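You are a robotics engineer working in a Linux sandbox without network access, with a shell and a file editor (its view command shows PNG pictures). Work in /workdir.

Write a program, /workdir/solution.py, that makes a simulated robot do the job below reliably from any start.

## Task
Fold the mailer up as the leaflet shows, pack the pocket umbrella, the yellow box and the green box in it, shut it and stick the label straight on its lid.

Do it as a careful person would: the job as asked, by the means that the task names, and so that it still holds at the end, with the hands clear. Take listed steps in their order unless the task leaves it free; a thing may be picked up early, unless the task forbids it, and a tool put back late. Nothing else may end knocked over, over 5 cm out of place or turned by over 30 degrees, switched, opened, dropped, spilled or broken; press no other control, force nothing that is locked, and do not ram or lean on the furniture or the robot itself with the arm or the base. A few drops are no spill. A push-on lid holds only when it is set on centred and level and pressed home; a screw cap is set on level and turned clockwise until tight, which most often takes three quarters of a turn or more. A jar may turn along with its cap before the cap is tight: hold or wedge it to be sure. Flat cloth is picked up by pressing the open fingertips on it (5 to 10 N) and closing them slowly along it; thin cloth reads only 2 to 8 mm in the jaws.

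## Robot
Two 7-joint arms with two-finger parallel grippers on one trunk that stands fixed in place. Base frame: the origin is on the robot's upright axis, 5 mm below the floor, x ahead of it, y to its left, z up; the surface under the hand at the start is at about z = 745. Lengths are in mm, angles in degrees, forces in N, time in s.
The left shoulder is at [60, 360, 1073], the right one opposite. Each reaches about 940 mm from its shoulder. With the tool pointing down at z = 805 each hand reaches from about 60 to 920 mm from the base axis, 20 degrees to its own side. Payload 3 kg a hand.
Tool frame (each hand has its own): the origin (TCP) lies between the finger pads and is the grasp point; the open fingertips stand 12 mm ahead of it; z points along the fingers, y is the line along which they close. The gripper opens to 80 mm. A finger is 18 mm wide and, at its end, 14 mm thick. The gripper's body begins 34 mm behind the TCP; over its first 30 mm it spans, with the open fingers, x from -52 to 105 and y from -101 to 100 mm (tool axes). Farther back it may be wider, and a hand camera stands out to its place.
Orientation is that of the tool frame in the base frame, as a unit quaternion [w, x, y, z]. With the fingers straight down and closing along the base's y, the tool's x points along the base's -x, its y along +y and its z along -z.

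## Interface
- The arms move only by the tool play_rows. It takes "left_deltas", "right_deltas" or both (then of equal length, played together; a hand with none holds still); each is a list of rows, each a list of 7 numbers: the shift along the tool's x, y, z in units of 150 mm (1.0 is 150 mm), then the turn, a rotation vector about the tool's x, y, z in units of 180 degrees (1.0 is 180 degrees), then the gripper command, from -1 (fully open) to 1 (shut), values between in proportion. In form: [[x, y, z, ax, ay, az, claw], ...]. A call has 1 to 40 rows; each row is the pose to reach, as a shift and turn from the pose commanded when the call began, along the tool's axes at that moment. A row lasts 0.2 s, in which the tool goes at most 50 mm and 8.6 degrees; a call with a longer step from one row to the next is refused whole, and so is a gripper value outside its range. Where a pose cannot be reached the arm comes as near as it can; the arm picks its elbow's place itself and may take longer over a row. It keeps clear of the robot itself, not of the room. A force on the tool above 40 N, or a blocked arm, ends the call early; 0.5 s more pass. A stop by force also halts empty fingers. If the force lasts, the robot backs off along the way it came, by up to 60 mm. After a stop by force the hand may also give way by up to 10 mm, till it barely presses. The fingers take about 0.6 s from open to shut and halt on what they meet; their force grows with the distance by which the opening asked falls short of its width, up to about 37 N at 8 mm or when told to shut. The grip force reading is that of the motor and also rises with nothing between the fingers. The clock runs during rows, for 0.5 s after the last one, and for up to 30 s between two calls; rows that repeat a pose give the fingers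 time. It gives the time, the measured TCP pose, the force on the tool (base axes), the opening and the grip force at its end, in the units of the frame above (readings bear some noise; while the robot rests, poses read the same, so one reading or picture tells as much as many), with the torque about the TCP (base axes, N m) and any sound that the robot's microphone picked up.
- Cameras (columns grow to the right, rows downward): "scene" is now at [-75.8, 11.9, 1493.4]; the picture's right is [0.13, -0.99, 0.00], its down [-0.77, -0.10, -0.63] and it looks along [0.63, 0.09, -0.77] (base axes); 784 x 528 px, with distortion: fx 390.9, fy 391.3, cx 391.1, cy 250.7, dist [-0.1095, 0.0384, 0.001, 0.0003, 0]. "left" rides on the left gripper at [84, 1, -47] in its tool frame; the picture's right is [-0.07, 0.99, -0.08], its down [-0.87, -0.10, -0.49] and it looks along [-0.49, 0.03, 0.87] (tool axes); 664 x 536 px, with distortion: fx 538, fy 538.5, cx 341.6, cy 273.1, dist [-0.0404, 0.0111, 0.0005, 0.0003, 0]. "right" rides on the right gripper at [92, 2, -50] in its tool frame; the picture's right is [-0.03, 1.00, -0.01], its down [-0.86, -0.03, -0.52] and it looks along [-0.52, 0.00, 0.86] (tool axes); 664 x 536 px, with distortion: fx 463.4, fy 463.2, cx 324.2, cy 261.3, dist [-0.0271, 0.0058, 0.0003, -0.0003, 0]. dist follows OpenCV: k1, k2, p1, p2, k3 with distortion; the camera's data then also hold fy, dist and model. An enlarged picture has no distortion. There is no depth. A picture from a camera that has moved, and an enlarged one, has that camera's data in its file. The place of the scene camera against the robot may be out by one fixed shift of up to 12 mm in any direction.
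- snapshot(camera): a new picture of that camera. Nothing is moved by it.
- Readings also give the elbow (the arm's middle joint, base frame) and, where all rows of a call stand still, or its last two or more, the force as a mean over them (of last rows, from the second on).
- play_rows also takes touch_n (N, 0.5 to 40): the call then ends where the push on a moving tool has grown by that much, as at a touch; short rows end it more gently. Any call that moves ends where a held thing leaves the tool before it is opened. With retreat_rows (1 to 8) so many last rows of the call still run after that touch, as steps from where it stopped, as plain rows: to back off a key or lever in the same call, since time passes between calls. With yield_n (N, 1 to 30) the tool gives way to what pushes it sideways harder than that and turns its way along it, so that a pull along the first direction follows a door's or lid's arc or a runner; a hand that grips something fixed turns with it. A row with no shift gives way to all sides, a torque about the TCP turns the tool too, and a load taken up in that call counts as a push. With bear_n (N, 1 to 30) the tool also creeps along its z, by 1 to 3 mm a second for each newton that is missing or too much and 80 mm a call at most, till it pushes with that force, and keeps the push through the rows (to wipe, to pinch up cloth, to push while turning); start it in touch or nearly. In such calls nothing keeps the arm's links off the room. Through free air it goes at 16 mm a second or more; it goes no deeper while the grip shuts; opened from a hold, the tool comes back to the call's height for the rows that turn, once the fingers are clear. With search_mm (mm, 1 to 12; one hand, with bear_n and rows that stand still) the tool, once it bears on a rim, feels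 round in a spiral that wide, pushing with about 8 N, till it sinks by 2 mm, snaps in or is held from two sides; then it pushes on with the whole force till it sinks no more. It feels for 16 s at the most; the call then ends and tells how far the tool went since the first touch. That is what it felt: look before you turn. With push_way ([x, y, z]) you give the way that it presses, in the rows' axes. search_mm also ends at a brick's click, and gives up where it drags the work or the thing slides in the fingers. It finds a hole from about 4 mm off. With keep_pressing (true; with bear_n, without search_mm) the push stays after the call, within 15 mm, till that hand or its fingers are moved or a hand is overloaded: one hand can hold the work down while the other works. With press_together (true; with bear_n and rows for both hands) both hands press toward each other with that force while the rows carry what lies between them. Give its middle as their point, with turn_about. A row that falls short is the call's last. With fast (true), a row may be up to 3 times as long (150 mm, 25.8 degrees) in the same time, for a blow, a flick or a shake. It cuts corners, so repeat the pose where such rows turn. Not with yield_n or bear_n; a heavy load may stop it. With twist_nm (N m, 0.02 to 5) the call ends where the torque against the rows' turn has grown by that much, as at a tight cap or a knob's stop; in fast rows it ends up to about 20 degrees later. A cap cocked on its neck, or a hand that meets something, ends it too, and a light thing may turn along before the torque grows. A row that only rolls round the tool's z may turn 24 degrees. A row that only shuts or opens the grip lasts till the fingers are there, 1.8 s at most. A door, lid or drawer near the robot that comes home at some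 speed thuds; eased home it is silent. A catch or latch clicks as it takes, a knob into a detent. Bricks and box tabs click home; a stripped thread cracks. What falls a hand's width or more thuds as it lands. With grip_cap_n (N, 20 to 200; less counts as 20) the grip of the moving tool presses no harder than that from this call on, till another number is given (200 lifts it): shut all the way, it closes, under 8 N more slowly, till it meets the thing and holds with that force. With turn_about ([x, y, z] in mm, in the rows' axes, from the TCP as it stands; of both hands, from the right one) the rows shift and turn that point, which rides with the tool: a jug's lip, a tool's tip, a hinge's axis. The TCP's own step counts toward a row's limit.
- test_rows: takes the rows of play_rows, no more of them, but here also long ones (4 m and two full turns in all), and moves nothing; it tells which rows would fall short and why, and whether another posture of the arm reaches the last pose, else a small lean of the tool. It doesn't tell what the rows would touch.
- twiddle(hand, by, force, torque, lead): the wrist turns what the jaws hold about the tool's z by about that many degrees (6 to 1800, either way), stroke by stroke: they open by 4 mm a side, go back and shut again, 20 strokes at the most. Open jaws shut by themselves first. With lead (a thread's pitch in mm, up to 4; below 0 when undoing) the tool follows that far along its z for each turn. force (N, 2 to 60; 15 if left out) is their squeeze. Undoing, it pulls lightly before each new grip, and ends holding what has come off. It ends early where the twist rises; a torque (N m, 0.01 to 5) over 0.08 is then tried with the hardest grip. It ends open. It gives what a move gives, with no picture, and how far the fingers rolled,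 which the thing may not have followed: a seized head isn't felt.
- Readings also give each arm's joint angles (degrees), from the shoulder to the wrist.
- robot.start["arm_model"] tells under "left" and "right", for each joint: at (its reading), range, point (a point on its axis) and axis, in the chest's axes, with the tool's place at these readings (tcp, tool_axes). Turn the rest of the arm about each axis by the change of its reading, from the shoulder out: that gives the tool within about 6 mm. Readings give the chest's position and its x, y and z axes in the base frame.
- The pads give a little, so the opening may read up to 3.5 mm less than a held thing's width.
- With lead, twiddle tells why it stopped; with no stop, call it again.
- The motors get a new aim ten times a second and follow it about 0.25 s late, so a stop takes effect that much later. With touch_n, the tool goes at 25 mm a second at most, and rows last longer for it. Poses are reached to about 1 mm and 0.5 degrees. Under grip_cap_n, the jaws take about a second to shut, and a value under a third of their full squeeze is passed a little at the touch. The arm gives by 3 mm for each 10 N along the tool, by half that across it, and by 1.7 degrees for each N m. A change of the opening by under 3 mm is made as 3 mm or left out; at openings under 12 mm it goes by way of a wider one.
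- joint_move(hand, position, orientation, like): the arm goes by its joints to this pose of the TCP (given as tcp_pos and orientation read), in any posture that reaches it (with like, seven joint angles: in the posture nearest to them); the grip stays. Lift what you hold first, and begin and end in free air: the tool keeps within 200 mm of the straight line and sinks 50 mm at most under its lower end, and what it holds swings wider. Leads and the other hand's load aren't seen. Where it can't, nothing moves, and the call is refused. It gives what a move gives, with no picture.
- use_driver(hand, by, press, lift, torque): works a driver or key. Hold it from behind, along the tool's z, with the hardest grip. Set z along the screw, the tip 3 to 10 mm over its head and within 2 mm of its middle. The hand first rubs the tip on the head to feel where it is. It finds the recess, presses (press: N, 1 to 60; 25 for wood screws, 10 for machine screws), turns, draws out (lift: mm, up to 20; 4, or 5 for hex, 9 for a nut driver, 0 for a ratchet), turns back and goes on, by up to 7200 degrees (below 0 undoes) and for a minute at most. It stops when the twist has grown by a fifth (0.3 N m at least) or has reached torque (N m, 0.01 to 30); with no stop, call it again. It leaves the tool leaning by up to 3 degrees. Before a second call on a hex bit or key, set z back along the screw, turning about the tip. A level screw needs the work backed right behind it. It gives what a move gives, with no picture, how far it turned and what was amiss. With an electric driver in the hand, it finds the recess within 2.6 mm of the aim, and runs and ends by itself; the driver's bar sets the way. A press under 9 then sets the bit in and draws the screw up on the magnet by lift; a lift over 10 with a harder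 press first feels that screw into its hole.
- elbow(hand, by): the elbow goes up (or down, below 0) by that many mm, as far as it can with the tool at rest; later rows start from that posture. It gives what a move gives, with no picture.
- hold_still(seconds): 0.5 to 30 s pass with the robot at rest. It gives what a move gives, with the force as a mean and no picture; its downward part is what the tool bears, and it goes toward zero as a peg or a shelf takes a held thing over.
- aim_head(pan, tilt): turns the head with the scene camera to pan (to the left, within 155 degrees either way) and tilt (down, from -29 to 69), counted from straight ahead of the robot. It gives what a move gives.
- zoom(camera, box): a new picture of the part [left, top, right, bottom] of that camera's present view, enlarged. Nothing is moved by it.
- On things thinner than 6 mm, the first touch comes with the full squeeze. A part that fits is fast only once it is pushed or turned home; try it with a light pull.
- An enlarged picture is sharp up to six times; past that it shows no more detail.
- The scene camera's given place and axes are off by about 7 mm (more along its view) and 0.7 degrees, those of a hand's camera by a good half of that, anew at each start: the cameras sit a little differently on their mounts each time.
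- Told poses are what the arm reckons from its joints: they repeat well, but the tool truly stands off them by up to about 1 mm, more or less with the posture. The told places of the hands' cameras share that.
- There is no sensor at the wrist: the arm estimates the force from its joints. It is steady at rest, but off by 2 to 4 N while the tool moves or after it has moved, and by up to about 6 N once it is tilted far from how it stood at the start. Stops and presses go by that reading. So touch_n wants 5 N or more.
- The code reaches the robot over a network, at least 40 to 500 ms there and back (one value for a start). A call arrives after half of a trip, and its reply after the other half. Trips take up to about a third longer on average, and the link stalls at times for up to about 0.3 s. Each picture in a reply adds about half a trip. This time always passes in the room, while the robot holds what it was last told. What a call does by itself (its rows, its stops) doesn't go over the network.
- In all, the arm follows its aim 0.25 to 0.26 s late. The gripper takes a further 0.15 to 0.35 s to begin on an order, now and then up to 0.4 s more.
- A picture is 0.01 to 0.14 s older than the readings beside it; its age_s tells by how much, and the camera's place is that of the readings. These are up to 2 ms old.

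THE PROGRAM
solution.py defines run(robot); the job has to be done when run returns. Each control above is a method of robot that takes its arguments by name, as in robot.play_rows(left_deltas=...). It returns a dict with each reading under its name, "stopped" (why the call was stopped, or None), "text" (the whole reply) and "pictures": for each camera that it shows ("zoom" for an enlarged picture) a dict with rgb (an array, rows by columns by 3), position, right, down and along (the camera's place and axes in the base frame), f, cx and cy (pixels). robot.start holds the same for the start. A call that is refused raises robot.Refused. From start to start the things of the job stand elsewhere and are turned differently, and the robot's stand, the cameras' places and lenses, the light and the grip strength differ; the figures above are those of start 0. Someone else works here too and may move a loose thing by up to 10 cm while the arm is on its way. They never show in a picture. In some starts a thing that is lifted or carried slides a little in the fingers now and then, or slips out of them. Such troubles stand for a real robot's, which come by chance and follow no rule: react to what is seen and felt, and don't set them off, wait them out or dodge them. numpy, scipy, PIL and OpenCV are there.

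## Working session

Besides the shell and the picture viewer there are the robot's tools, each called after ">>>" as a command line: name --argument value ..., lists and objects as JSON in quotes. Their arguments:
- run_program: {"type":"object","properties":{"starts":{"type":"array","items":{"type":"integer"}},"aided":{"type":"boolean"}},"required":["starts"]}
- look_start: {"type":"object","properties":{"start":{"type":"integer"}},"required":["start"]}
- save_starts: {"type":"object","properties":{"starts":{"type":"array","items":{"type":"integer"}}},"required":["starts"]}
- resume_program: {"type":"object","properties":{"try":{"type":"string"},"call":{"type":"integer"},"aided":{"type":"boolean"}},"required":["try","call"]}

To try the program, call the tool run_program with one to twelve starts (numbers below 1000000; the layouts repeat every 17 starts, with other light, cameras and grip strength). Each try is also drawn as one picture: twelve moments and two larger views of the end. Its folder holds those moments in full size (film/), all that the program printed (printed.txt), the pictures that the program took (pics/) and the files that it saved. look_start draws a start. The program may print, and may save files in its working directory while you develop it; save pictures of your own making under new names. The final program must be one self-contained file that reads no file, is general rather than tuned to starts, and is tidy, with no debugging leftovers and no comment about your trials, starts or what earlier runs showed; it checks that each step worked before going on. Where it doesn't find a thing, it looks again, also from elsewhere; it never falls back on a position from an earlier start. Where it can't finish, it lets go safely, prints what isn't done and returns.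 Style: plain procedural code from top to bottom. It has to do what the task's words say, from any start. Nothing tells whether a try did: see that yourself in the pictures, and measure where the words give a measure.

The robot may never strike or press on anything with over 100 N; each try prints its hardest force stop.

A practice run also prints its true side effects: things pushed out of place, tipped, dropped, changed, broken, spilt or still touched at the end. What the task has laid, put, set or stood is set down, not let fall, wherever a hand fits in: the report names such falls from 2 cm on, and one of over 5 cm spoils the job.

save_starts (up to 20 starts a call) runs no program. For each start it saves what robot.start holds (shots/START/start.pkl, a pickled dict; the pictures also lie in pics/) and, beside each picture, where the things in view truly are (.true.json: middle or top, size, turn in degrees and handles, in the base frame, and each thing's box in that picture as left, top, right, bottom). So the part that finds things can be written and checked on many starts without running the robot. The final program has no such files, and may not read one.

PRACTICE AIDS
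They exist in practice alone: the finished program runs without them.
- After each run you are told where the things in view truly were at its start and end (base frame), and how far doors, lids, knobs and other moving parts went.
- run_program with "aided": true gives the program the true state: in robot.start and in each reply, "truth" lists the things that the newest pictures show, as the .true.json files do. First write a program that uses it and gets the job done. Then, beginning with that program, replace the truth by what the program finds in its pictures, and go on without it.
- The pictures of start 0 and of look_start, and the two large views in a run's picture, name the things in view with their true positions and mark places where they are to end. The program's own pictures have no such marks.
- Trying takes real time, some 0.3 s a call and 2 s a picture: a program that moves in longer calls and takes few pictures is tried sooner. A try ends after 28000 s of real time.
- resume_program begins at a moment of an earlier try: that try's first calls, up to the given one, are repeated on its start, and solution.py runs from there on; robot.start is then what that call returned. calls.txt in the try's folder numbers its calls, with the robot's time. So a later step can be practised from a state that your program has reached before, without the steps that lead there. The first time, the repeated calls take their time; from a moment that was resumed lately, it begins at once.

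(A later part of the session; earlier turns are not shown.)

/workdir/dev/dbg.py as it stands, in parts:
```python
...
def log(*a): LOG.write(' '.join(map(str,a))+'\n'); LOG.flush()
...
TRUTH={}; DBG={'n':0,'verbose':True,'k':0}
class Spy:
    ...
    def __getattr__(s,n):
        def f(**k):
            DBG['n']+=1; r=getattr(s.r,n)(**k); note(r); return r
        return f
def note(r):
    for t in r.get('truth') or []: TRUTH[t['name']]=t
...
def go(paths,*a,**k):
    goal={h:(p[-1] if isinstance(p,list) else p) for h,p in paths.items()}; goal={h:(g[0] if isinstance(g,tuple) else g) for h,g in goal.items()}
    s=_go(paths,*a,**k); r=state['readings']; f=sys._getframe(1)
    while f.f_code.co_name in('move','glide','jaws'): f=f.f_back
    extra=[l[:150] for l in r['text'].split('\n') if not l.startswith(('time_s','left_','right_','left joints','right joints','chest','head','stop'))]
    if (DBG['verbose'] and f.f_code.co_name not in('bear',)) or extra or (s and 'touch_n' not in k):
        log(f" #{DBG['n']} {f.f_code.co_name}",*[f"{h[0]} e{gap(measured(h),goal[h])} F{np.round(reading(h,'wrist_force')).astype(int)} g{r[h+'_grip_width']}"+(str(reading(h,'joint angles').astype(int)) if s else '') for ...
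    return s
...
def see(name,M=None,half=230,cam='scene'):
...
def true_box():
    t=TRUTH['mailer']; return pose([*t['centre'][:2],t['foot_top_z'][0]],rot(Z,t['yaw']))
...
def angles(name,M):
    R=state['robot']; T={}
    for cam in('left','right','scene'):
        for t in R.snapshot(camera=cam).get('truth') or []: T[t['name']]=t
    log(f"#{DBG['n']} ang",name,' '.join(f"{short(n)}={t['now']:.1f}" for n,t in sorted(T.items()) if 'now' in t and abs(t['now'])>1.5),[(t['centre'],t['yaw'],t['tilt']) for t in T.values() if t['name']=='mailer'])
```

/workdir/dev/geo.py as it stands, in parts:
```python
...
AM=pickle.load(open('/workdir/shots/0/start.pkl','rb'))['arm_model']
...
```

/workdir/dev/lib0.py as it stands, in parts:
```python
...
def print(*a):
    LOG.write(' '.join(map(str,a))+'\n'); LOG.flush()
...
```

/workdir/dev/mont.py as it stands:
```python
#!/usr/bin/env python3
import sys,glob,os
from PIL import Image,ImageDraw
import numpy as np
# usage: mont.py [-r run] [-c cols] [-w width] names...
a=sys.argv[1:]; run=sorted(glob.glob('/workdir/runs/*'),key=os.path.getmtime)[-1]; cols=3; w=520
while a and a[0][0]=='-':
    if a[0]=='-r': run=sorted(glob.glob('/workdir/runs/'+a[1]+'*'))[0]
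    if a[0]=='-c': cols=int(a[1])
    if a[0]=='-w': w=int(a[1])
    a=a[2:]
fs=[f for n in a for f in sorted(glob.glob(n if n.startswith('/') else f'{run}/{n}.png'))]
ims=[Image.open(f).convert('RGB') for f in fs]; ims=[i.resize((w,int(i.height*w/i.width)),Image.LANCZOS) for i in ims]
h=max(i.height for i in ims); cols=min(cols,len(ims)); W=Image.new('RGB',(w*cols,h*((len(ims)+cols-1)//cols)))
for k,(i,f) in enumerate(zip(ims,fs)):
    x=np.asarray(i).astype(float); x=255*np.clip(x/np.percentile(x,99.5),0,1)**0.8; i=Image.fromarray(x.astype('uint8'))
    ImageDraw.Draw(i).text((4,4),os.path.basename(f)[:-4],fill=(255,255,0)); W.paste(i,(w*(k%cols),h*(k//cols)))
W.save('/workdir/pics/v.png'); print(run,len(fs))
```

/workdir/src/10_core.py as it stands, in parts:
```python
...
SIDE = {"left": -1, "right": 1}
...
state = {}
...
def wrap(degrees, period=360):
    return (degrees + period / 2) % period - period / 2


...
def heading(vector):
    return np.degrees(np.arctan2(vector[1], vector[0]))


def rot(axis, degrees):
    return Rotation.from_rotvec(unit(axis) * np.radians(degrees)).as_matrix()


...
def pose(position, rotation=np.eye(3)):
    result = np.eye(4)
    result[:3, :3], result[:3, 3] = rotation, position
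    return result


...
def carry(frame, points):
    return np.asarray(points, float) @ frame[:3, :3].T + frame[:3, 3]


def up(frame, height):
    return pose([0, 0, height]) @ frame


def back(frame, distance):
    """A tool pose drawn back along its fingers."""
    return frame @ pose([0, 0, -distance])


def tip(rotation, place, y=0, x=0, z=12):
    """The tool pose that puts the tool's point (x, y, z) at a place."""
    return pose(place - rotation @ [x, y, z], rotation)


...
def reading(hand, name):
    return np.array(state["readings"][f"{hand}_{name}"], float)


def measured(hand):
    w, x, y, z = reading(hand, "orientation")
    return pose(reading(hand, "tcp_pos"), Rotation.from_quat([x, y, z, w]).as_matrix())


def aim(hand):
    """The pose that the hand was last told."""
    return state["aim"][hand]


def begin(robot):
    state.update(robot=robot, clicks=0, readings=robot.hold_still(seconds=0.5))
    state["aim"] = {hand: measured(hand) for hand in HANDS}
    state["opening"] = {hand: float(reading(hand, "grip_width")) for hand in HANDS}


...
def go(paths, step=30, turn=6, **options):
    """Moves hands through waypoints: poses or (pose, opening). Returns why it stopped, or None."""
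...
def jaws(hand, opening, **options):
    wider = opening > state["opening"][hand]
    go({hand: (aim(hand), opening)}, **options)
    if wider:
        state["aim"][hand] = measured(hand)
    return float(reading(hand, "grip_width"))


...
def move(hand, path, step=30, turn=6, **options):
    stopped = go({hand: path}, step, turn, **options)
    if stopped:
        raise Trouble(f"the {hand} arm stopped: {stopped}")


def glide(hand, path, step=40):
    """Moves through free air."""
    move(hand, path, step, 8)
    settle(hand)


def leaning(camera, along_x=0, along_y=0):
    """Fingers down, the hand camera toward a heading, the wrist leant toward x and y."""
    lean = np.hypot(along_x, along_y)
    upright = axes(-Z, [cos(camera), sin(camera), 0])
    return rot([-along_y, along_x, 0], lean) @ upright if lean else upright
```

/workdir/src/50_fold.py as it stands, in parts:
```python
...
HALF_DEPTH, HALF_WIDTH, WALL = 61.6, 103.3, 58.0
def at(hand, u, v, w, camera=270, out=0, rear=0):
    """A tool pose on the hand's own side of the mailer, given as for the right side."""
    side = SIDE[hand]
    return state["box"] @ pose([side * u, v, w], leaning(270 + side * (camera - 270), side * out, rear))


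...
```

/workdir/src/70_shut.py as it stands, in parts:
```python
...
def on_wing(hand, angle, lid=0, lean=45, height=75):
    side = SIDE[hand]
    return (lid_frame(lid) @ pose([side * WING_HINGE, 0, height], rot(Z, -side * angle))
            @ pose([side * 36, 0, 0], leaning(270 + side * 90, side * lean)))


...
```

```bash
cd /workdir; dev/lg; dev/mont.py -c 4 -w 390 '0[1-4]*'
```

```text
/workdir/runs/054_start14
 #2 run l e[1.  0.5] F[ 1  0 -1] g30.4  
 #3 run l e[0.2 0.3] F[ 1 -1 -1] g9.7  
 #4 run r e[0.7 0.2] F[-2 -2 -1] g29.9  
 #5 run r e[0.2 0. ] F[-2 -2  0] g2.9  
 #6 run r e[0.3 0.1] F[-3 -1 -1] g2.9  
#8 pic 01lid f=89.3 beL=89.6 feL=89.6 H3L=90.0 H1L=89.7 H2L=90.4 beR=89.5 H1R=89.5 H2R=89.4 [([440.0, 90.0, 749.0], -85.0, 0)]
[ 0.  -0.2 -0. ]
 #9 run r e[0.3 0.3] F[-2 -1 -1] g2.9  
#10 pic 02lid f=89.4 beL=89.5 feL=89.5 H3L=90.0 H1L=89.6 H2L=90.4 lid=-9.3 beR=89.5 H2R=89.4 [([440.0, 90.0, 749.0], -85.0, 0)]
[ 0.  -0.5  0. ]
 #11 run r e[0.4 0.6] F[-3 -1 -1] g2.9  
#12 pic 03lid f=89.4 beL=89.5 feL=89.5 H3L=90.0 H1L=89.6 H2L=90.4 lid=-13.7 beR=89.5 H2R=89.4 [([439.0, 90.0, 748.0], -85.0, 0)]
[ 0.2 -0.5  0. ]
 #13 run r e[0.4 0.5] F[-4 -2  0] g2.9  
#14 pic 04lid f=89.4 beL=89.5 feL=89.5 H3L=90.0 H1L=89.6 H2L=90.4 lid=-20.0 beR=89.5 H2R=89.4 [([439.0, 90.0, 748.0], -85.0, 0)]
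[-0.1 -0.6 -0.2]
 #15 run r e[0.6 0.4] F[-2 -1  0] g2.9  
#16 pic 05lid f=89.4 beL=89.6 feL=89.6 H3L=90.0 H1L=89.6 H2L=90.4 beR=89.5 H1R=89.5 H2R=89.4 [([440.0, 90.0, 749.0], -85.0, 0)]
/workdir/runs/054_start14 4
```

View /workdir/pics/v.png

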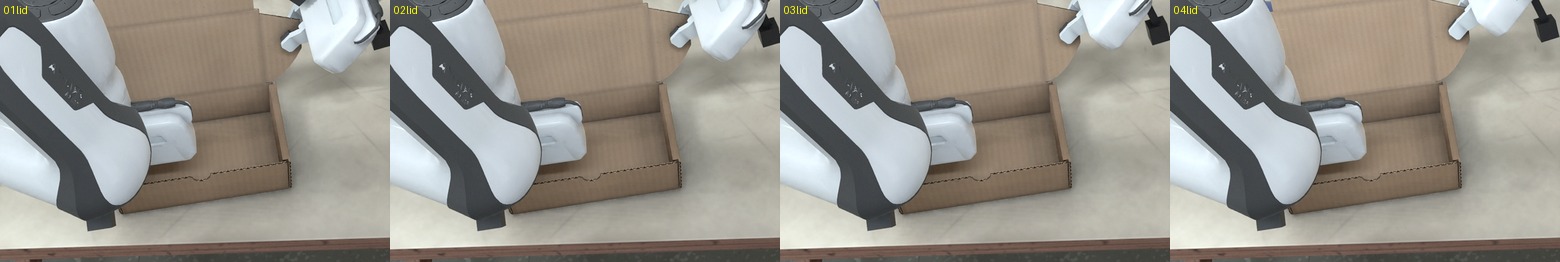

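```bash
cd /workdir; cat > dev/e20.py <<'E'
def run(robot):
    begin(robot)
    state['box']=M=pose([440,90,747],rot(Z,-85))
    glide('left',[(at('left',100,-40,120),30),at('left',100,-40,50)]); jaws('left',0)
    glide('right',[(back(on_wing('right',0,0,75),60),30),on_wing('right',0,0,75)]); jaws('right',0)
    for a in(-25,-33,-41,-50,-60,-70):
        go({'right':[on_wing('right',0,a+4,75),on_wing('right',0,a,75)]},5,2); angles('lid',M); log(reading('right','wrist_torque'))
        if norm(reading('right','wrist_force'))>15: break
    see('lid',M)
    go({'right':[on_wing('right',0,a*k,75) for k in(.9,.8,.7,.6,.5)]},5,2); jaws('right',40); angles('lid',M); see('lid',M)
E
dev/mk e20
```

```text
(no output)
```

>>> resume_program --try "052_start14" --call 147 --aided true

```text
start 14: the program ran to its end; ended at 323 s after 37 calls; force stops 0; side effects: um box left side is still touched; um box left inner is still touched; picture: runs/055_start14/film.png
truly, at the start (base frame, mm): mailer middle [429.0, -67.0, 748.0], turned -90.0 degrees; pocket umbrella middle [711.0, 260.0, 760.0], turned 83.0 degrees; mailer inside top [433.0, -67.0, 750.0], turned -90.0 degrees; yellow box middle [376.0, -401.0, 758.0], turned 104.0 degrees; green box middle [483.0, 343.0, 759.0], turned 50.0 degrees; label middle [503.0, -400.0, 822.0], turned -118.0 degrees; mailer right back ear middle [519.0, -194.0, 748.0], turned to 0.0 degrees (shut 90.0, open 0.0); label feeder middle [537.0, -418.0, 784.0], turned -118.0 degrees; mailer right inner wall middle [430.0, -264.0, 748.0], turned to 0.0 degrees (shut 90.0, open 0.0); mailer right wall top middle [430.0, -232.0, 748.0], turned to 0.0 degrees (shut 90.0, open 0.0); mailer right lid wing middle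 [610.0, -180.0, 748.0], turned to 0.0 degrees (shut 90.0, open 0.0); mailer right outer wall middle [430.0, -200.0, 748.0], turned to 0.0 degrees (shut 90.0, open 0.0); mailer back wall middle [520.0, -67.0, 748.0], turned to -0.0 degrees (shut 90.0, open 0.0); mailer right front ear middle [340.0, -195.0, 748.0], turned to -0.0 degrees (shut 90.0, open 0.0); mailer lid middle [609.0, -66.0, 748.0], turned to -0.0 degrees (shut 90.0, open 0.0); mailer left back ear middle [518.0, 60.0, 748.0], turned to 0.0 degrees (shut 90.0, open 0.0)
truly, at the end (base frame, mm): mailer middle [440.0, 90.0, 748.0], turned -85.0 degrees; pocket umbrella middle [711.0, 260.0, 760.0], turned 83.0 degrees; mailer inside top [444.0, 91.0, 750.0], turned -85.0 degrees; yellow box middle [376.0, -401.0, 758.0], turned 104.0 degrees; green box middle [484.0, 358.0, 759.0], turned 43.0 degrees; label middle [504.0, -401.0, 822.0], turned -118.0 degrees; mailer right lid wing middle [547.0, -14.0, 857.0], turned to -0.3 degrees (shut 90.0, open 0.0); mailer left front ear middle [397.0, 187.0, 776.0], turned to 89.5 degrees (shut 90.0, open 0.0); mailer left outer wall middle [431.0, 194.0, 777.0], turned to 89.6 degrees (shut 90.0, open 0.0); mailer front wall middle [378.0, 85.0, 777.0], turned to 89.4 degrees (shut 90.0, open 0.0); mailer right wall top middle [449.0, -9.0, 806.0], turned to 89.4 degrees (shut 90.0, open 0.0); mailer lid middle [536.0, 99.0, 856.0], turned to -33.7 degrees (shut 90.0, open 0.0); mailer right outer wall middle [449.0, -13.0, 777.0], turned to 89.5 degrees (shut 90.0, open 0.0); mailer right inner wall middle [448.0, -6.0, 778.0], turned to 89.9 degrees (shut 90.0, open 0.0); mailer back wall middle [502.0, 96.0, 777.0], turned to 89.1 degrees (shut 90.0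, open 0.0); mailer tuck flap middle [584.0, 103.0, 926.0], turned to 0.1 degrees (shut 90.0, open 0.0)
truly, parts that move: mailer right back ear turns from 90 (shut) to 0 (open) degrees: 0 at the start, 0 to 89.5 on the way, 89.5 at the end; mailer right inner wall turns from 90 (shut) to 0 (open) degrees: 0 at the start, 0 to 89.9 on the way, 89.9 at the end; mailer right wall top turns from 90 (shut) to 0 (open) degrees: 0 at the start, 0 to 89.4 on the way, 89.4 at the end; mailer right lid wing turns from 90 (shut) to 0 (open) degrees: 0 at the start, -0.3 to 0.3 on the way, -0.3 at the end; mailer right outer wall turns from 90 (shut) to 0 (open) degrees: 0 at the start, 0 to 89.5 on the way, 89.5 at the end; mailer back wall turns from 90 (shut) to 0 (open) degrees: -0 at the start, -0 to 89.4 on the way, 89.1 at the end; mailer right front ear turns from 90 (shut) to 0 (open) degrees: -0 at the start, -0 to 89.5 on the way, 89.5 at the end; mailer lid turns from 90 (shut) to 0 (open) degrees: -0 at the start, -63.3 to -0 on the way, -33.7 at the end
```

```bash
cd /workdir; dev/lg
```

```text
/workdir/runs/055_start14
 #2 run l e[1.5 0.3] F[ 0  0 -1] g30.4  
 #3 run l e[0.2 0.2] F[ 1 -1 -1] g9.7  
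 #4 run r e[0.6 0.3] F[-2 -4  0] g29.9  
 #5 run r e[0.1 0. ] F[-3 -4  0] g2.9  
 #6 run r e[0.4 0.6] F[-2 -4  0] g2.9  
#9 ang lid f=89.3 beL=89.5 feL=89.5 H3L=90.1 H1L=89.6 H2L=90.4 lid=-20.4 beR=89.5 H1R=89.5 H2R=89.4 [([439.0, 90.0, 748.0], -85.0, 0)]
[-0.1 -0.6 -0.1]
 #10 run r e[0.6 0.8] F[-3 -4  2] g2.9  
#13 ang lid f=89.4 feL=89.5 H3L=90.1 H1L=89.6 H2L=90.4 lid=-28.5 beR=89.5 H1R=89.5 H2R=89.4 [([439.0, 90.0, 749.0], -85.0, 0)]
[-0.5 -0.7 -0.1]
 #14 run r e[0.7 0.6] F[-4 -4  0] g2.9  
#17 ang lid f=89.4 feL=89.5 H3L=90.1 H1L=89.6 H2L=90.4 lid=-36.4 beR=89.5 H1R=89.5 H2R=89.4 [([439.0, 90.0, 749.0], -85.0, 0)]
[-0.5 -0.6 -0.4]
 #18 run r e[1.  0.8] F[-1 -4  3] g2.9  
#21 ang lid b=87.2 f=89.4 feL=89.6 H3L=90.1 H1L=89.7 H2L=90.4 lid=-45.7 beR=89.5 H2R=89.4 [([439.0, 90.0, 748.0], -85.0, 0)]
[-0.3 -0.6 -0.1]
 #22 run r e[1.  0.6] F[-3 -5  1] g2.9  
#25 ang lid b=87.5 f=89.4 feL=89.6 H3L=90.1 H1L=89.7 H2L=90.4 lid=-56.1 beR=89.5 H2R=89.4 [([439.0, 90.0, 749.0], -85.0, 0)]
[-0.2 -0.6 -0.1]
 #26 run r e[7.9 2.7] F[-2 -4 15] g2.9  
#29 ang lid b=86.7 f=89.4 beL=89.6 feL=89.6 H3L=90.1 H1L=90.0 H2L=90.4 lid=-63.3 beR=89.5 H2R=89.4 [([440.0, 89.0, 750.0], -85.0, 1)]
[-1.1 -1.6 -0.3]
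#31 pic 01lid b=86.6 f=89.4 beL=89.6 feL=89.6 H1L=90.0 lid=-63.3 beR=89.5 H2R=89.4 [([440.0, 89.0, 750.0], -85.0, 1)]
 #32 run r e[0.8 0.3] F[-3 -4 -2] g2.9  
 #33 run r e[0.8 0.3] F[-2 -4 -2] g39.8  
#36 ang lid b=89.1 f=89.4 beL=89.5 feL=89.5 H1L=89.6 lid=-33.7 beR=89.5 H3R=89.9 H1R=89.5 H2R=89.4 [([440.0, 90.0, 748.0], -85.0, 0)]
#37 pic 02lid b=89.1 f=89.4 feL=89.5 H1L=89.6 lid=-33.7 H3R=89.9 H1R=89.5 H2R=89.4 [([440.0, 90.0, 748.0], -85.0, 0)]
```

```bash
cd /workdir
cat > src/60_pack.py <<'E'


# ---------------------------------------------------------------- packing

def in_tray(hand, u, v, w, lean):
    """The fingertips at a place of the mailer, closing across it, the wrist leant to the front."""
    return state["box"] @ tip(leaning(270 + 90 * SIDE[hand], 0, -lean), np.array([u, v, w]))


def pick(hand, name):
    place, size = locate(name)
    easy = 180 + 90 * SIDE[hand]
    camera = easy + wrap(heading(place[:3, 0]) - easy, 180)
    depth = size[2] / 2 + 4 if name == "pocket umbrella" else 11
    grasp = tip(leaning(camera), place[:3, 3] + (size[2] - depth) * Z)
    glide(hand, [(up(grasp, 100), size[1] + 24), up(grasp, 30)])
    move(hand, grasp, 10)
    width = jaws(hand, 0, grip_cap_n=20)
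    move(hand, up(grasp, 90))
    return width


def beside_lid(hand):
    """Waypoints from where the hand is to the tray's front corner, clear of the lid."""
    u, v, w = (inv(state["box"]) @ aim(hand))[:3, 3]
    return [at(hand, max(SIDE[hand] * u, 260), v, 115, 360), at(hand, 230, -60, 115, 360)]


def hold_tray(hand):
    grasp = at(hand, 80, -HALF_DEPTH, 49, 360, 25)
    glide(hand, [(back(grasp, 90), 24), back(grasp, 40)])
    move(hand, grasp, 12)
    jaws(hand, 0, grip_cap_n=200)


def leave_tray(hand):
    go({hand: measured(hand)})
    jaws(hand, 24)
    glide(hand, [back(aim(hand), 60), at(hand, 230, -60, 115, 360)])


def pack_umbrella():
    box = state["box"]
    width = pick("left", "pocket umbrella")
    glide("left", beside_lid("left"))
    hold_tray("right")
    glide("left", in_tray("left", 0, -50, 85, 8))
    move("left", [in_tray("left", 0, 9, 76, 8), in_tray("left", 0, 9, 25, 8)], 10)
    see("umb", box)
    jaws("left", width + 7)
    move("left", [in_tray("left", 0, 9, 50, 8), (in_tray("left", 0, -10, 70, 8), 40)], 10)
    jaws("left", 0)
    see("umb", box)
    move("left", [in_tray("left", 0, -30, 45, 3), in_tray("left", 0, -30, 18, 3), in_tray("left", 0, 46 - width, 20, 5)], 6)
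    see("umb", box)
    glide("left", [in_tray("left", 0, -25, 50, 8), in_tray("left", 0, -50, 100, 8), at("left", 230, -60, 115, 360)], 20)
    leave_tray("right")


def pack_box(hand, name, u):
    width = pick(hand, name)
    glide(hand, beside_lid(hand) + [in_tray(hand, u, -25, 90, 12)])
    move(hand, [in_tray(hand, u, -11, 65, 12), in_tray(hand, u, -8, 26, 12)], 10)
    see("box", state["box"])
    jaws(hand, width + 7)
    glide(hand, [in_tray(hand, u, -9, 65, 12), in_tray(hand, u, -40, 110, 12), at(hand, 230, -60, 115, 360)], 20)
E
cat >> dev/dbg.py <<'E'
def true_item(name):
    t=TRUTH[name]; return pose([*t['centre'][:2],t['foot_top_z'][0]],rot(Z,t['yaw'])),np.array(t['size'])
def items():
    M=true_box()
    log('  items',*[f"{n[:6]} {carry(inv(M),TRUTH[n]['centre'])} y{wrap(TRUTH[n]['yaw']-TRUTH['mailer']['yaw'],180):.0f} t{TRUTH[n]['tilt']}" for n in('pocket umbrella','yellow box','green box')])
if 'locate' not in globals(): locate=true_item
E
cat > dev/e20.py <<'E'
def run(robot):
    begin(robot)
    state['box']=M=pose([440,90,747],rot(Z,-85))
    note(robot.snapshot(camera='scene'))
    glide('left',[at('left',280,-40,140,330),at('left',280,280,140,360)]); glide('right',at('right',230,-60,115,360))
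    pack_umbrella(); see('free',M); items()
    pack_box('right','yellow box',42); see('free',M); items()
    pack_box('left','green box',-40); see('free',M); items()
E
dev/mk e20
```

```text
(no output)
```

>>> resume_program --try "052_start14" --call 147 --aided true

```text
start 14: the program ran to its end; ended at 298 s after 8 calls; force stops 0; side effects: none; picture: runs/056_start14/film.png
truly, at the start (base frame, mm): mailer middle [429.0, -67.0, 748.0], turned -90.0 degrees; pocket umbrella middle [711.0, 260.0, 760.0], turned 83.0 degrees; mailer inside top [433.0, -67.0, 750.0], turned -90.0 degrees; yellow box middle [376.0, -401.0, 758.0], turned 104.0 degrees; green box middle [483.0, 343.0, 759.0], turned 50.0 degrees; label middle [503.0, -400.0, 822.0], turned -118.0 degrees; mailer right back ear middle [519.0, -194.0, 748.0], turned to 0.0 degrees (shut 90.0, open 0.0); label feeder middle [537.0, -418.0, 784.0], turned -118.0 degrees; mailer right inner wall middle [430.0, -264.0, 748.0], turned to 0.0 degrees (shut 90.0, open 0.0); mailer right wall top middle [430.0, -232.0, 748.0], turned to 0.0 degrees (shut 90.0, open 0.0); mailer right lid wing middle [610.0, -180.0, 748.0], turned to 0.0 degrees (shut 90.0, open 0.0); mailer right outer wall middle [430.0, -200.0, 748.0], turned to 0.0 degrees (shut 90.0, open 0.0); mailer back wall middle [520.0, -67.0, 748.0], turned to -0.0 degrees (shut 90.0, open 0.0); mailer right front ear middle [340.0, -195.0, 748.0], turned to -0.0 degrees (shut 90.0, open 0.0); mailer lid middle [609.0, -66.0, 748.0], turned to -0.0 degrees (shut 90.0, open 0.0); mailer left back ear middle [518.0, 60.0, 748.0], turned to 0.0 degrees (shut 90.0, open 0.0)
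truly, at the end (base frame, mm): mailer middle [440.0, 90.0, 748.0], turned -85.0 degrees; pocket umbrella middle [713.0, 259.0, 760.0], turned 82.0 degrees; mailer inside top [444.0, 90.0, 750.0], turned -85.0 degrees; yellow box middle [376.0, -401.0, 758.0], turned 104.0 degrees; green box middle [484.0, 358.0, 759.0], turned 43.0 degrees; label middle [504.0, -401.0, 822.0], turned -118.0 degrees; mailer right wall top middle [449.0, -10.0, 806.0], turned to 89.4 degrees (shut 90.0, open 0.0); mailer right front ear middle [414.0, -13.0, 776.0], turned to 89.5 degrees (shut 90.0, open 0.0); mailer right outer wall middle [449.0, -13.0, 777.0], turned to 89.5 degrees (shut 90.0, open 0.0); mailer right inner wall middle [448.0, -6.0, 778.0], turned to 89.9 degrees (shut 90.0, open 0.0); mailer right lid wing middle [513.0, -18.0, 868.0], turned to 0.2 degrees (shut 90.0, open 0.0); mailer right back ear middle [483.0, -7.0, 776.0], turned to 89.5 degrees (shut 90.0, open 0.0); mailer left lid wing middle [493.0, 208.0, 868.0], turned to 0.2 degrees (shut 90.0, open 0.0); mailer front wall middle [378.0, 84.0, 777.0], turned to 88.9 degrees (shut 90.0, open 0.0); mailer lid middle [503.0, 95.0, 866.0], turned to -0.4 degrees (shut 90.0, open 0.0); mailer back wall middle [501.0, 95.0, 777.0], turned to 89.3 degrees (shut 90.0, open 0.0)
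truly, parts that move: mailer right back ear turns from 90 (shut) to 0 (open) degrees: 0 at the start, 0 to 89.5 on the way, 89.5 at the end; mailer right inner wall turns from 90 (shut) to 0 (open) degrees: 0 at the start, 0 to 89.9 on the way, 89.9 at the end; mailer right wall top turns from 90 (shut) to 0 (open) degrees: 0 at the start, 0 to 89.4 on the way, 89.4 at the end; mailer right lid wing turns from 90 (shut) to 0 (open) degrees: 0 at the start, 0 to 0.2 on the way, 0.2 at the end; mailer right outer wall turns from 90 (shut) to 0 (open) degrees: 0 at the start, 0 to 89.5 on the way, 89.5 at the end; mailer back wall turns from 90 (shut) to 0 (open) degrees: -0 at the start, -0 to 89.3 on the way, 89.3 at the end; mailer right front ear turns from 90 (shut) to 0 (open) degrees: -0 at the start, -0 to 89.5 on the way, 89.5 at the end; mailer lid turns from 90 (shut) to 0 (open) degrees: -0 at the start, -0.4 to -0 on the way, -0.4 at the end
```

```bash
cd /workdir; dev/lg; dev/mont.py -c 4 -w 390 '[0-9]*'
```

```text
/workdir/runs/056_start14
 #2 run l e[1.1 0.3] F[1 1 0] g30.4  
 #3 run r e[0.5 0.3] F[ 1  0 -1] g23.9  
 #4 pick l e[0.8 0.3] F[ 0  1 -1] g72.8  
 #5 pick l e[0.6 0.3] F[ 0  0 -1] g72.8  
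 #6 pick l e[0.6 0.3] F[ 0  1 -1] g48.8  
 #7 pick l e[1.3 0.3] F[ 0  0 -1] g38.9[ 22  35 -15 102  13  43 -96] stopped in row 4 (left hand): the held thing left the tool; the commanded pose i 
EXC Trouble('the left arm stopped: stopped in row 4 (left hand): the held thing left the tool; the commanded pose is now the measured one') [('run', 541), ('pack_umbrella', 420), ('pick', 395), ('move', 193)]Traceback (most recent call last):
  File "/workdir/dev/mont.py", line 14, in <module>
    h=max(i.height for i in ims); cols=min(cols,len(ims)); W=Image.new('RGB',(w*cols,h*((len(ims)+cols-1)//cols)))
ValueError: max() iterable argument is empty
```

View /workdir/pics/v.png

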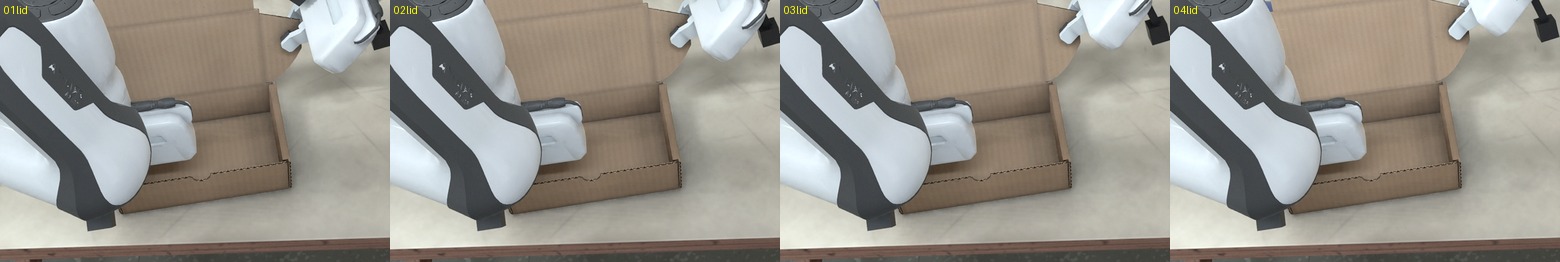

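```bash
cd /workdir; sed -i 's|size\[2\] / 2 + 4 if name == "pocket umbrella" else 11|size[2] / 2 + 9 if name == "pocket umbrella" else 14|; s|in_tray("left", 0, 9, 76, 8), in_tray("left", 0, 9, 25, 8)|in_tray("left", 0, 5, 76, 8), in_tray("left", 0, 5, 20, 4)|; s|in_tray("left", 0, 9, 50, 8)|in_tray("left", 0, 5, 50, 8)|' src/60_pack.py; sed -i 's|^ims=\[Image.open|if not fs: Image.new("RGB",(8,8)).save("/workdir/pics/v.png"); sys.exit("no pictures")\nims=[Image.open|' dev/mont.py; dev/mk e20
```

```text
(no output)
```

>>> resume_program --try "052_start14" --call 147 --aided true

```text
start 14: the program ran to its end; ended at 310 s after 14 calls; force stops 0; side effects: um box front is still touched; um umbrella is still touched; picture: runs/057_start14/film.png
truly, at the start (base frame, mm): mailer middle [429.0, -67.0, 748.0], turned -90.0 degrees; pocket umbrella middle [711.0, 260.0, 760.0], turned 83.0 degrees; mailer inside top [433.0, -67.0, 750.0], turned -90.0 degrees; yellow box middle [376.0, -401.0, 758.0], turned 104.0 degrees; green box middle [483.0, 343.0, 759.0], turned 50.0 degrees; label middle [503.0, -400.0, 822.0], turned -118.0 degrees; mailer right back ear middle [519.0, -194.0, 748.0], turned to 0.0 degrees (shut 90.0, open 0.0); label feeder middle [537.0, -418.0, 784.0], turned -118.0 degrees; mailer right inner wall middle [430.0, -264.0, 748.0], turned to 0.0 degrees (shut 90.0, open 0.0); mailer right wall top middle [430.0, -232.0, 748.0], turned to 0.0 degrees (shut 90.0, open 0.0); mailer right lid wing middle [610.0, -180.0, 748.0], turned to 0.0 degrees (shut 90.0, open 0.0); mailer right outer wall middle [430.0, -200.0, 748.0], turned to 0.0 degrees (shut 90.0, open 0.0); mailer back wall middle [520.0, -67.0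, 748.0], turned to -0.0 degrees (shut 90.0, open 0.0); mailer right front ear middle [340.0, -195.0, 748.0], turned to -0.0 degrees (shut 90.0, open 0.0); mailer lid middle [609.0, -66.0, 748.0], turned to -0.0 degrees (shut 90.0, open 0.0); mailer left back ear middle [518.0, 60.0, 748.0], turned to 0.0 degrees (shut 90.0, open 0.0)
truly, at the end (base frame, mm): mailer middle [440.0, 90.0, 748.0], turned -85.0 degrees; pocket umbrella middle [385.0, 121.0, 843.0], turned 95.0 degrees; mailer inside top [444.0, 90.0, 750.0], turned -85.0 degrees; yellow box middle [376.0, -401.0, 758.0], turned 104.0 degrees; green box middle [484.0, 358.0, 759.0], turned 43.0 degrees; label middle [504.0, -401.0, 822.0], turned -118.0 degrees; mailer right front ear middle [415.0, -13.0, 776.0], turned to 89.5 degrees (shut 90.0, open 0.0); mailer right wall top middle [450.0, -10.0, 806.0], turned to 89.4 degrees (shut 90.0, open 0.0); mailer right inner wall middle [449.0, -6.0, 778.0], turned to 89.9 degrees (shut 90.0, open 0.0); mailer right outer wall middle [450.0, -13.0, 777.0], turned to 89.5 degrees (shut 90.0, open 0.0); mailer front wall middle [379.0, 84.0, 777.0], turned to 89.8 degrees (shut 90.0, open 0.0); mailer left wall top middle [431.0, 190.0, 806.0], turned to 90.0 degrees (shut 90.0, open 0.0); mailer left front ear middle [397.0, 187.0, 776.0], turned to 89.5 degrees (shut 90.0, open 0.0); mailer right back ear middle [484.0, -7.0, 776.0], turned to 89.5 degrees (shut 90.0, open 0.0); mailer left inner wall middle [432.0, 186.0, 778.0], turned to 89.3 degrees (shut 90.0, open 0.0); mailer left outer wall middle [431.0, 193.0, 777.0], turned to 89.5 degrees (shut 90.0, open 0.0)
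truly, parts that move: mailer right back ear turns from 90 (shut) to 0 (open) degrees: 0 at the start, 0 to 89.5 on the way, 89.5 at the end; mailer right inner wall turns from 90 (shut) to 0 (open) degrees: 0 at the start, 0 to 89.9 on the way, 89.9 at the end; mailer right wall top turns from 90 (shut) to 0 (open) degrees: 0 at the start, 0 to 89.4 on the way, 89.4 at the end; mailer right lid wing turns from 90 (shut) to 0 (open) degrees: 0 at the start, 0 to 0.2 on the way, 0.2 at the end; mailer right outer wall turns from 90 (shut) to 0 (open) degrees: 0 at the start, 0 to 89.5 on the way, 89.5 at the end; mailer back wall turns from 90 (shut) to 0 (open) degrees: -0 at the start, -0 to 89.4 on the way, 89.4 at the end; mailer right front ear turns from 90 (shut) to 0 (open) degrees: -0 at the start, -0 to 89.5 on the way, 89.5 at the end; mailer lid turns from 90 (shut) to 0 (open) degrees: -0 at the start, -0.4 to -0 on the way, -0.4 at the end
```

```bash
cd /workdir; dev/lg; dev/mont.py -c 4 -w 390 '[0-9]*'
```

```text
/workdir/runs/057_start14
 #2 run l e[0.9 0.4] F[0 1 0] g30.4  
 #3 run r e[0.6 0.2] F[ 1  0 -2] g23.9  
 #4 pick l e[0.9 0.2] F[ 0  1 -1] g72.8  
 #5 pick l e[1.  0.1] F[ 0  0 -1] g72.8  
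 #6 pick l e[0.9 0.2] F[ 1  0 -1] g49.0  
 #7 pick l e[1.2 0.2] F[ 0  0 -2] g49.0  
 #8 pack_umbrella l e[0.9 0.1] F[ 1  0 -3] g49.0  
 #9 hold_tray r e[0.4 0.4] F[-1 -3 -1] g23.9  
 #10 hold_tray r e[0.6 0.3] F[ 0  0 -1] g23.9  
 #11 hold_tray r e[0.4 0.4] F[ 0  0 -1] g2.9  
 #13 pack_umbrella l e[36.2  1.3] F[ 0  1 -3] g49.0[ 37   3  -2 158 -17  14 -33] out of reach 
EXC Trouble('the left arm stopped: out of reach') [('run', 541), ('pack_umbrella', 423), ('glide', 198), ('move', 193)]no pictures
```

View /workdir/pics/v.png

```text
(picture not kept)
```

```bash
cd /workdir; python3 -c "
import sys; sys.path.insert(0,'dev')
from geo import *
print(AM['left']['range'])"; python3 - <<'E'
s=open('/workdir/dev/dbg.py').read()
s=s.replace("r=getattr(s.r,n)(**k); note(r); return r","r=getattr(s.r,n)(**k); note(r)\n            if n in('play_rows','joint_move'): DBG['text']=r['text']\n            return r")
s=s.replace("extra=[l[:150] for l in r['text'].split","extra=[l[:200] for l in DBG['text'].split")
open('/workdir/dev/dbg.py','w').write(s)
E
sed -i 's/cut -c1-260/cut -c1-330/' dev/lg
cat > dev/e21.py <<'E'
def run(robot):
    begin(robot)
    state['box']=M=pose([440,90,747],rot(Z,-85))
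    log(reading('right','joint angles'))
    go({'left':in_tray("left", 0, -50, 85, 8)}); see('x',M,400)
E
dev/mk e21; tail -3 runs/057_start14/calls.txt
```

```text
[[-164.0, 164.0], [-99.0, 99.0], [-164.0, 164.0], [6.0, 174.0], [-164.0, 164.0], [-33.0, 179.0], [-209.0, 119.0]]
159 307.0 s play_rows
160 308.9 s play_rows
161 310.2 s hold_still
```

>>> resume_program --try "057_start14" --call 159 --aided true

```text
start 14: the program ran to its end; ended at 312 s after 5 calls; force stops 0; side effects: um box front is still touched; um umbrella is still touched; picture: runs/058_start14/film.png
truly, at the start (base frame, mm): mailer middle [429.0, -67.0, 748.0], turned -90.0 degrees; pocket umbrella middle [711.0, 260.0, 760.0], turned 83.0 degrees; mailer inside top [433.0, -67.0, 750.0], turned -90.0 degrees; yellow box middle [376.0, -401.0, 758.0], turned 104.0 degrees; green box middle [483.0, 343.0, 759.0], turned 50.0 degrees; label middle [503.0, -400.0, 822.0], turned -118.0 degrees; mailer right back ear middle [519.0, -194.0, 748.0], turned to 0.0 degrees (shut 90.0, open 0.0); label feeder middle [537.0, -418.0, 784.0], turned -118.0 degrees; mailer right inner wall middle [430.0, -264.0, 748.0], turned to 0.0 degrees (shut 90.0, open 0.0); mailer right wall top middle [430.0, -232.0, 748.0], turned to 0.0 degrees (shut 90.0, open 0.0); mailer right lid wing middle [610.0, -180.0, 748.0], turned to 0.0 degrees (shut 90.0, open 0.0); mailer right outer wall middle [430.0, -200.0, 748.0], turned to 0.0 degrees (shut 90.0, open 0.0); mailer back wall middle [520.0, -67.0, 748.0], turned to -0.0 degrees (shut 90.0, open 0.0); mailer right front ear middle [340.0, -195.0, 748.0], turned to -0.0 degrees (shut 90.0, open 0.0); mailer lid middle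 [609.0, -66.0, 748.0], turned to -0.0 degrees (shut 90.0, open 0.0); mailer left back ear middle [518.0, 60.0, 748.0], turned to 0.0 degrees (shut 90.0, open 0.0)
truly, at the end (base frame, mm): mailer middle [441.0, 90.0, 748.0], turned -85.0 degrees; pocket umbrella middle [385.0, 121.0, 837.0], turned 95.0 degrees; mailer inside top [445.0, 90.0, 750.0], turned -85.0 degrees; yellow box middle [376.0, -401.0, 758.0], turned 104.0 degrees; green box middle [484.0, 358.0, 759.0], turned 43.0 degrees; label middle [504.0, -401.0, 822.0], turned -118.0 degrees; mailer right wall top middle [450.0, -10.0, 806.0], turned to 89.4 degrees (shut 90.0, open 0.0); mailer right inner wall middle [449.0, -6.0, 778.0], turned to 89.9 degrees (shut 90.0, open 0.0); mailer right outer wall middle [450.0, -13.0, 777.0], turned to 89.5 degrees (shut 90.0, open 0.0); mailer front wall middle [379.0, 84.0, 777.0], turned to 89.8 degrees (shut 90.0, open 0.0); mailer left wall top middle [432.0, 189.0, 806.0], turned to 90.0 degrees (shut 90.0, open 0.0); mailer left front ear middle [397.0, 186.0, 776.0], turned to 89.5 degrees (shut 90.0, open 0.0); mailer right back ear middle [484.0, -7.0, 776.0], turned to 89.5 degrees (shut 90.0, open 0.0); mailer left outer wall middle [431.0, 193.0, 777.0], turned to 89.5 degrees (shut 90.0, open 0.0); mailer lid middle [504.0, 95.0, 866.0], turned to -0.4 degrees (shut 90.0, open 0.0); mailer back wall middle [502.0, 95.0, 777.0], turned to 89.4 degrees (shut 90.0, open 0.0)
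truly, parts that move: mailer right back ear turns from 90 (shut) to 0 (open) degrees: 0 at the start, 0 to 89.5 on the way, 89.5 at the end; mailer right inner wall turns from 90 (shut) to 0 (open) degrees: 0 at the start, 0 to 89.9 on the way, 89.9 at the end; mailer right wall top turns from 90 (shut) to 0 (open) degrees: 0 at the start, 0 to 89.4 on the way, 89.4 at the end; mailer right lid wing turns from 90 (shut) to 0 (open) degrees: 0 at the start, 0 to 0.2 on the way, 0.2 at the end; mailer right outer wall turns from 90 (shut) to 0 (open) degrees: 0 at the start, 0 to 89.5 on the way, 89.5 at the end; mailer back wall turns from 90 (shut) to 0 (open) degrees: -0 at the start, -0 to 89.4 on the way, 89.4 at the end; mailer right front ear turns from 90 (shut) to 0 (open) degrees: -0 at the start, -0 to 89.5 on the way, 89.5 at the end; mailer lid turns from 90 (shut) to 0 (open) degrees: -0 at the start, -0.4 to -0 on the way, -0.4 at the end
```

```bash
cd /workdir; dev/lg; dev/mont.py -c 4 -w 600 '[0-9]*'
```

```text
/workdir/runs/058_start14
[  64.5   22.7  -13.8  137.2   87.3   21.9 -125.8]
 #3 run l e[36.4  1.4] F[ 0  1 -3] g48.8[ 37   3  -2 158 -16  14 -33] out of reach ['left hand out of reach, approached as far as the arm can: row 7 (row 7: the arm would meet the other arm; short by 7.0 mm and 0.0 degrees)']
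#5 pic 01x f=89.8 feL=89.5 H3L=89.3 H1L=89.5 H2L=90.0 beR=89.5 feR=89.5 H3R=89.9 H1R=89.5 H2R=89.4 [([441.0, 90.0, 748.0], -85.0, 0)]
/workdir/runs/058_start14 1
```

View /workdir/pics/v.png

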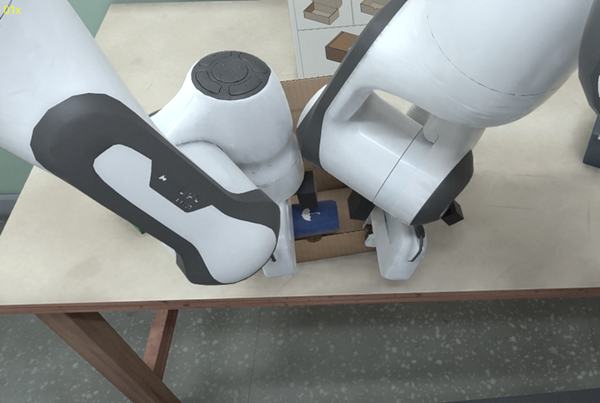

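```bash
cd /workdir; sed -i 's|at(hand, 80, -HALF_DEPTH, 49, 360, 25)|at(hand, 76, -HALF_DEPTH, 52, 360, 40)|; s|in_tray("left", 0,|in_tray("left", -6,|g' src/60_pack.py; dev/mk e20
```

```text
(no output)
```

>>> resume_program --try "052_start14" --call 147 --aided true

```text
start 14: the program ran to its end; ended at 362 s after 38 calls; force stops 0; side effects: none; picture: runs/059_start14/film.png
truly, at the start (base frame, mm): mailer middle [429.0, -67.0, 748.0], turned -90.0 degrees; pocket umbrella middle [711.0, 260.0, 760.0], turned 83.0 degrees; mailer inside top [433.0, -67.0, 750.0], turned -90.0 degrees; yellow box middle [376.0, -401.0, 758.0], turned 104.0 degrees; green box middle [483.0, 343.0, 759.0], turned 50.0 degrees; label middle [503.0, -400.0, 822.0], turned -118.0 degrees; mailer right back ear middle [519.0, -194.0, 748.0], turned to 0.0 degrees (shut 90.0, open 0.0); label feeder middle [537.0, -418.0, 784.0], turned -118.0 degrees; mailer right inner wall middle [430.0, -264.0, 748.0], turned to 0.0 degrees (shut 90.0, open 0.0); mailer right wall top middle [430.0, -232.0, 748.0], turned to 0.0 degrees (shut 90.0, open 0.0); mailer right lid wing middle [610.0, -180.0, 748.0], turned to 0.0 degrees (shut 90.0, open 0.0); mailer right outer wall middle [430.0, -200.0, 748.0], turned to 0.0 degrees (shut 90.0, open 0.0); mailer back wall middle [520.0, -67.0, 748.0], turned to -0.0 degrees (shut 90.0, open 0.0); mailer right front ear middle [340.0, -195.0, 748.0], turned to -0.0 degrees (shut 90.0, open 0.0); mailer lid middle [609.0, -66.0, 748.0], turned to -0.0 degrees (shut 90.0, open 0.0); mailer left back ear middle [518.0, 60.0, 748.0], turned to 0.0 degrees (shut 90.0, open 0.0)
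truly, at the end (base frame, mm): mailer middle [442.0, 89.0, 748.0], turned -85.0 degrees; pocket umbrella middle [467.0, 98.0, 763.0], turned 96.0 degrees; mailer inside top [446.0, 90.0, 750.0], turned -85.0 degrees; yellow box middle [427.0, 50.0, 767.0], turned 96.0 degrees; green box middle [484.0, 358.0, 759.0], turned 43.0 degrees; label middle [504.0, -401.0, 822.0], turned -118.0 degrees; mailer right wall top middle [450.0, -11.0, 806.0], turned to 89.4 degrees (shut 90.0, open 0.0); mailer left wall top middle [433.0, 189.0, 806.0], turned to 90.0 degrees (shut 90.0, open 0.0); mailer left front ear middle [399.0, 186.0, 776.0], turned to 89.5 degrees (shut 90.0, open 0.0); mailer right outer wall middle [451.0, -14.0, 777.0], turned to 89.5 degrees (shut 90.0, open 0.0); mailer left outer wall middle [433.0, 192.0, 777.0], turned to 89.5 degrees (shut 90.0, open 0.0); mailer right inner wall middle [450.0, -7.0, 778.0], turned to 89.8 degrees (shut 90.0, open 0.0); mailer left inner wall middle [434.0, 185.0, 778.0], turned to 89.3 degrees (shut 90.0, open 0.0); mailer right back ear middle [485.0, -7.0, 776.0], turned to 89.5 degrees (shut 90.0, open 0.0); mailer left lid wing middle [520.0, 210.0, 862.0], turned to 0.2 degrees (shut 90.0, open 0.0); mailer right lid wing middle [539.0, -16.0, 862.0], turned to 0.2 degrees (shut 90.0, open 0.0)
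truly, parts that move: mailer right back ear turns from 90 (shut) to 0 (open) degrees: 0 at the start, 0 to 89.5 on the way, 89.5 at the end; mailer right inner wall turns from 90 (shut) to 0 (open) degrees: 0 at the start, 0 to 89.9 on the way, 89.8 at the end; mailer right wall top turns from 90 (shut) to 0 (open) degrees: 0 at the start, 0 to 89.5 on the way, 89.4 at the end; mailer right lid wing turns from 90 (shut) to 0 (open) degrees: 0 at the start, 0 to 0.2 on the way, 0.2 at the end; mailer right outer wall turns from 90 (shut) to 0 (open) degrees: 0 at the start, 0 to 89.5 on the way, 89.5 at the end; mailer back wall turns from 90 (shut) to 0 (open) degrees: -0 at the start, -0 to 89.4 on the way, 89.3 at the end; mailer right front ear turns from 90 (shut) to 0 (open) degrees: -0 at the start, -0 to 89.5 on the way, 89.5 at the end; mailer lid turns from 90 (shut) to 0 (open) degrees: -0 at the start, -25 to -0 on the way, -24.1 at the end
```

```bash
cd /workdir; dev/lg; dev/mont.py -c 4 -w 390 '[0-9]*'
```

```text
/workdir/runs/059_start14
 #2 run l e[1.  0.3] F[0 0 0] g30.4  
 #3 run r e[0.2 0.2] F[ 1  0 -2] g23.9  
 #4 pick l e[0.8 0.2] F[ 0  1 -1] g72.8  
 #5 pick l e[0.6 0.2] F[ 0  0 -1] g72.8  
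 #6 pick l e[0.5 0.2] F[ 0  0 -1] g49.0  
 #7 pick l e[0.6 0.2] F[ 1  0 -2] g49.0  
 #8 pack_umbrella l e[1.4 0.3] F[ 1  0 -3] g49.0  
 #9 hold_tray r e[1.2 0.5] F[-1 -4  0] g23.9  
 #10 hold_tray r e[1.  0.2] F[-1 -2 -1] g23.9  
 #11 hold_tray r e[1.2 0.2] F[-1 -2 -1] g2.9  
 #12 pack_umbrella l e[1.2 0.4] F[ 0  1 -3] g49.0  
 #13 pack_umbrella l e[3.3 1.2] F[1 1 6] g49.0  
#15 pic 01umb b=85.0 f=89.3 beL=89.5 H3L=89.3 H1L=89.5 H2L=90.0 feR=89.5 H3R=89.8 H1R=89.5 H2R=89.5 [([442.0, 89.0, 749.0], -85.0, 0)]
 #16 pack_umbrella l e[3.9 2.6] F[-2  0  1] g55.9  
 #17 pack_umbrella l e[4.  2.7] F[ 2  1 -2] g40.9  
 #18 pack_umbrella l e[4.1 2.7] F[ 2  1 -2] g0.0  
#19 pic 02umb b=89.1 f=89.9 H3L=89.3 H2L=90.0 lid=-25.0 beR=89.5 feR=89.5 H3R=89.8 H1R=89.5 H2R=89.5 [([441.0, 89.0, 748.0], -85.0, 0)]
 #20 pack_umbrella l e[4.  1.6] F[-11   0   3] g0.0  
#21 pic 03umb b=84.4 f=88.2 feL=89.5 H3L=89.3 H1L=89.5 H2L=90.0 feR=89.5 H3R=89.8 H1R=89.5 H2R=89.5 [([447.0, 89.0, 749.0], -87.0, 1)]
 #22 pack_umbrella l e[3.1 2.4] F[ 0  0 -2] g0.0  
 #23 leave_tray r e[0.6 0.2] F[ 0 -1 -2] g2.9  
 #24 leave_tray r e[1.  0.5] F[-1 -1 -2] g23.9  
 #25 leave_tray r e[1.2 0.5] F[ 0  0 -3] g23.9  
#26 pic 04free beL=89.5 feL=89.5 H3L=89.3 H1L=89.5 H2L=90.0 beR=89.5 feR=89.5 H3R=89.8 H1R=89.5 H2R=89.5 [([441.0, 89.0, 748.0], -85.0, 0)]
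  items pocket [-5.9 24.6 16. ] y1 t0 yellow [ 482.5 -107.5   11. ] y9 t0 green  [-264.2   66.3   12. ] y-52 t0
 #27 pick r e[1.1 0.2] F[ 0  0 -1] g57.8  
 #28 pick r e[13.4  3.1] F[-6  0 19] g57.8  
 #29 pick r e[13.3  3.3] F[-6  0 17] g32.8  
 #30 pick r e[0.4 0.2] F[ 0  0 -3] g32.8  
 #31 pack_box r e[1.4 0.4] F[ 1 -1 -1] g32.8  
 #32 pack_box r e[9.4 0.7] F[-7 -4 20] g34.4  
#33 pic 05box b=89.2 f=90.0 H3L=89.3 H2L=90.0 lid=-24.5 beR=89.5 feR=89.5 H3R=89.8 H1R=89.5 H2R=89.5 [([443.0, 90.0, 748.0], -85.0, 0)]
 #35 pack_box r e[9.7 0.7] F[ 2 -1  0] g39.2[ 74  30 -23 131  10  11 -50] out of reach 
 #37 pack_box r e[7.6 0.9] F[-1  0 -2] g39.5[ 67   2 -34 155   3  23 -64] out of reach 
EXC Trouble('the right arm stopped: out of reach') [('run', 544), ('pack_box', 442), ('glide', 198), ('move', 193)]
/workdir/runs/059_start14 5
```

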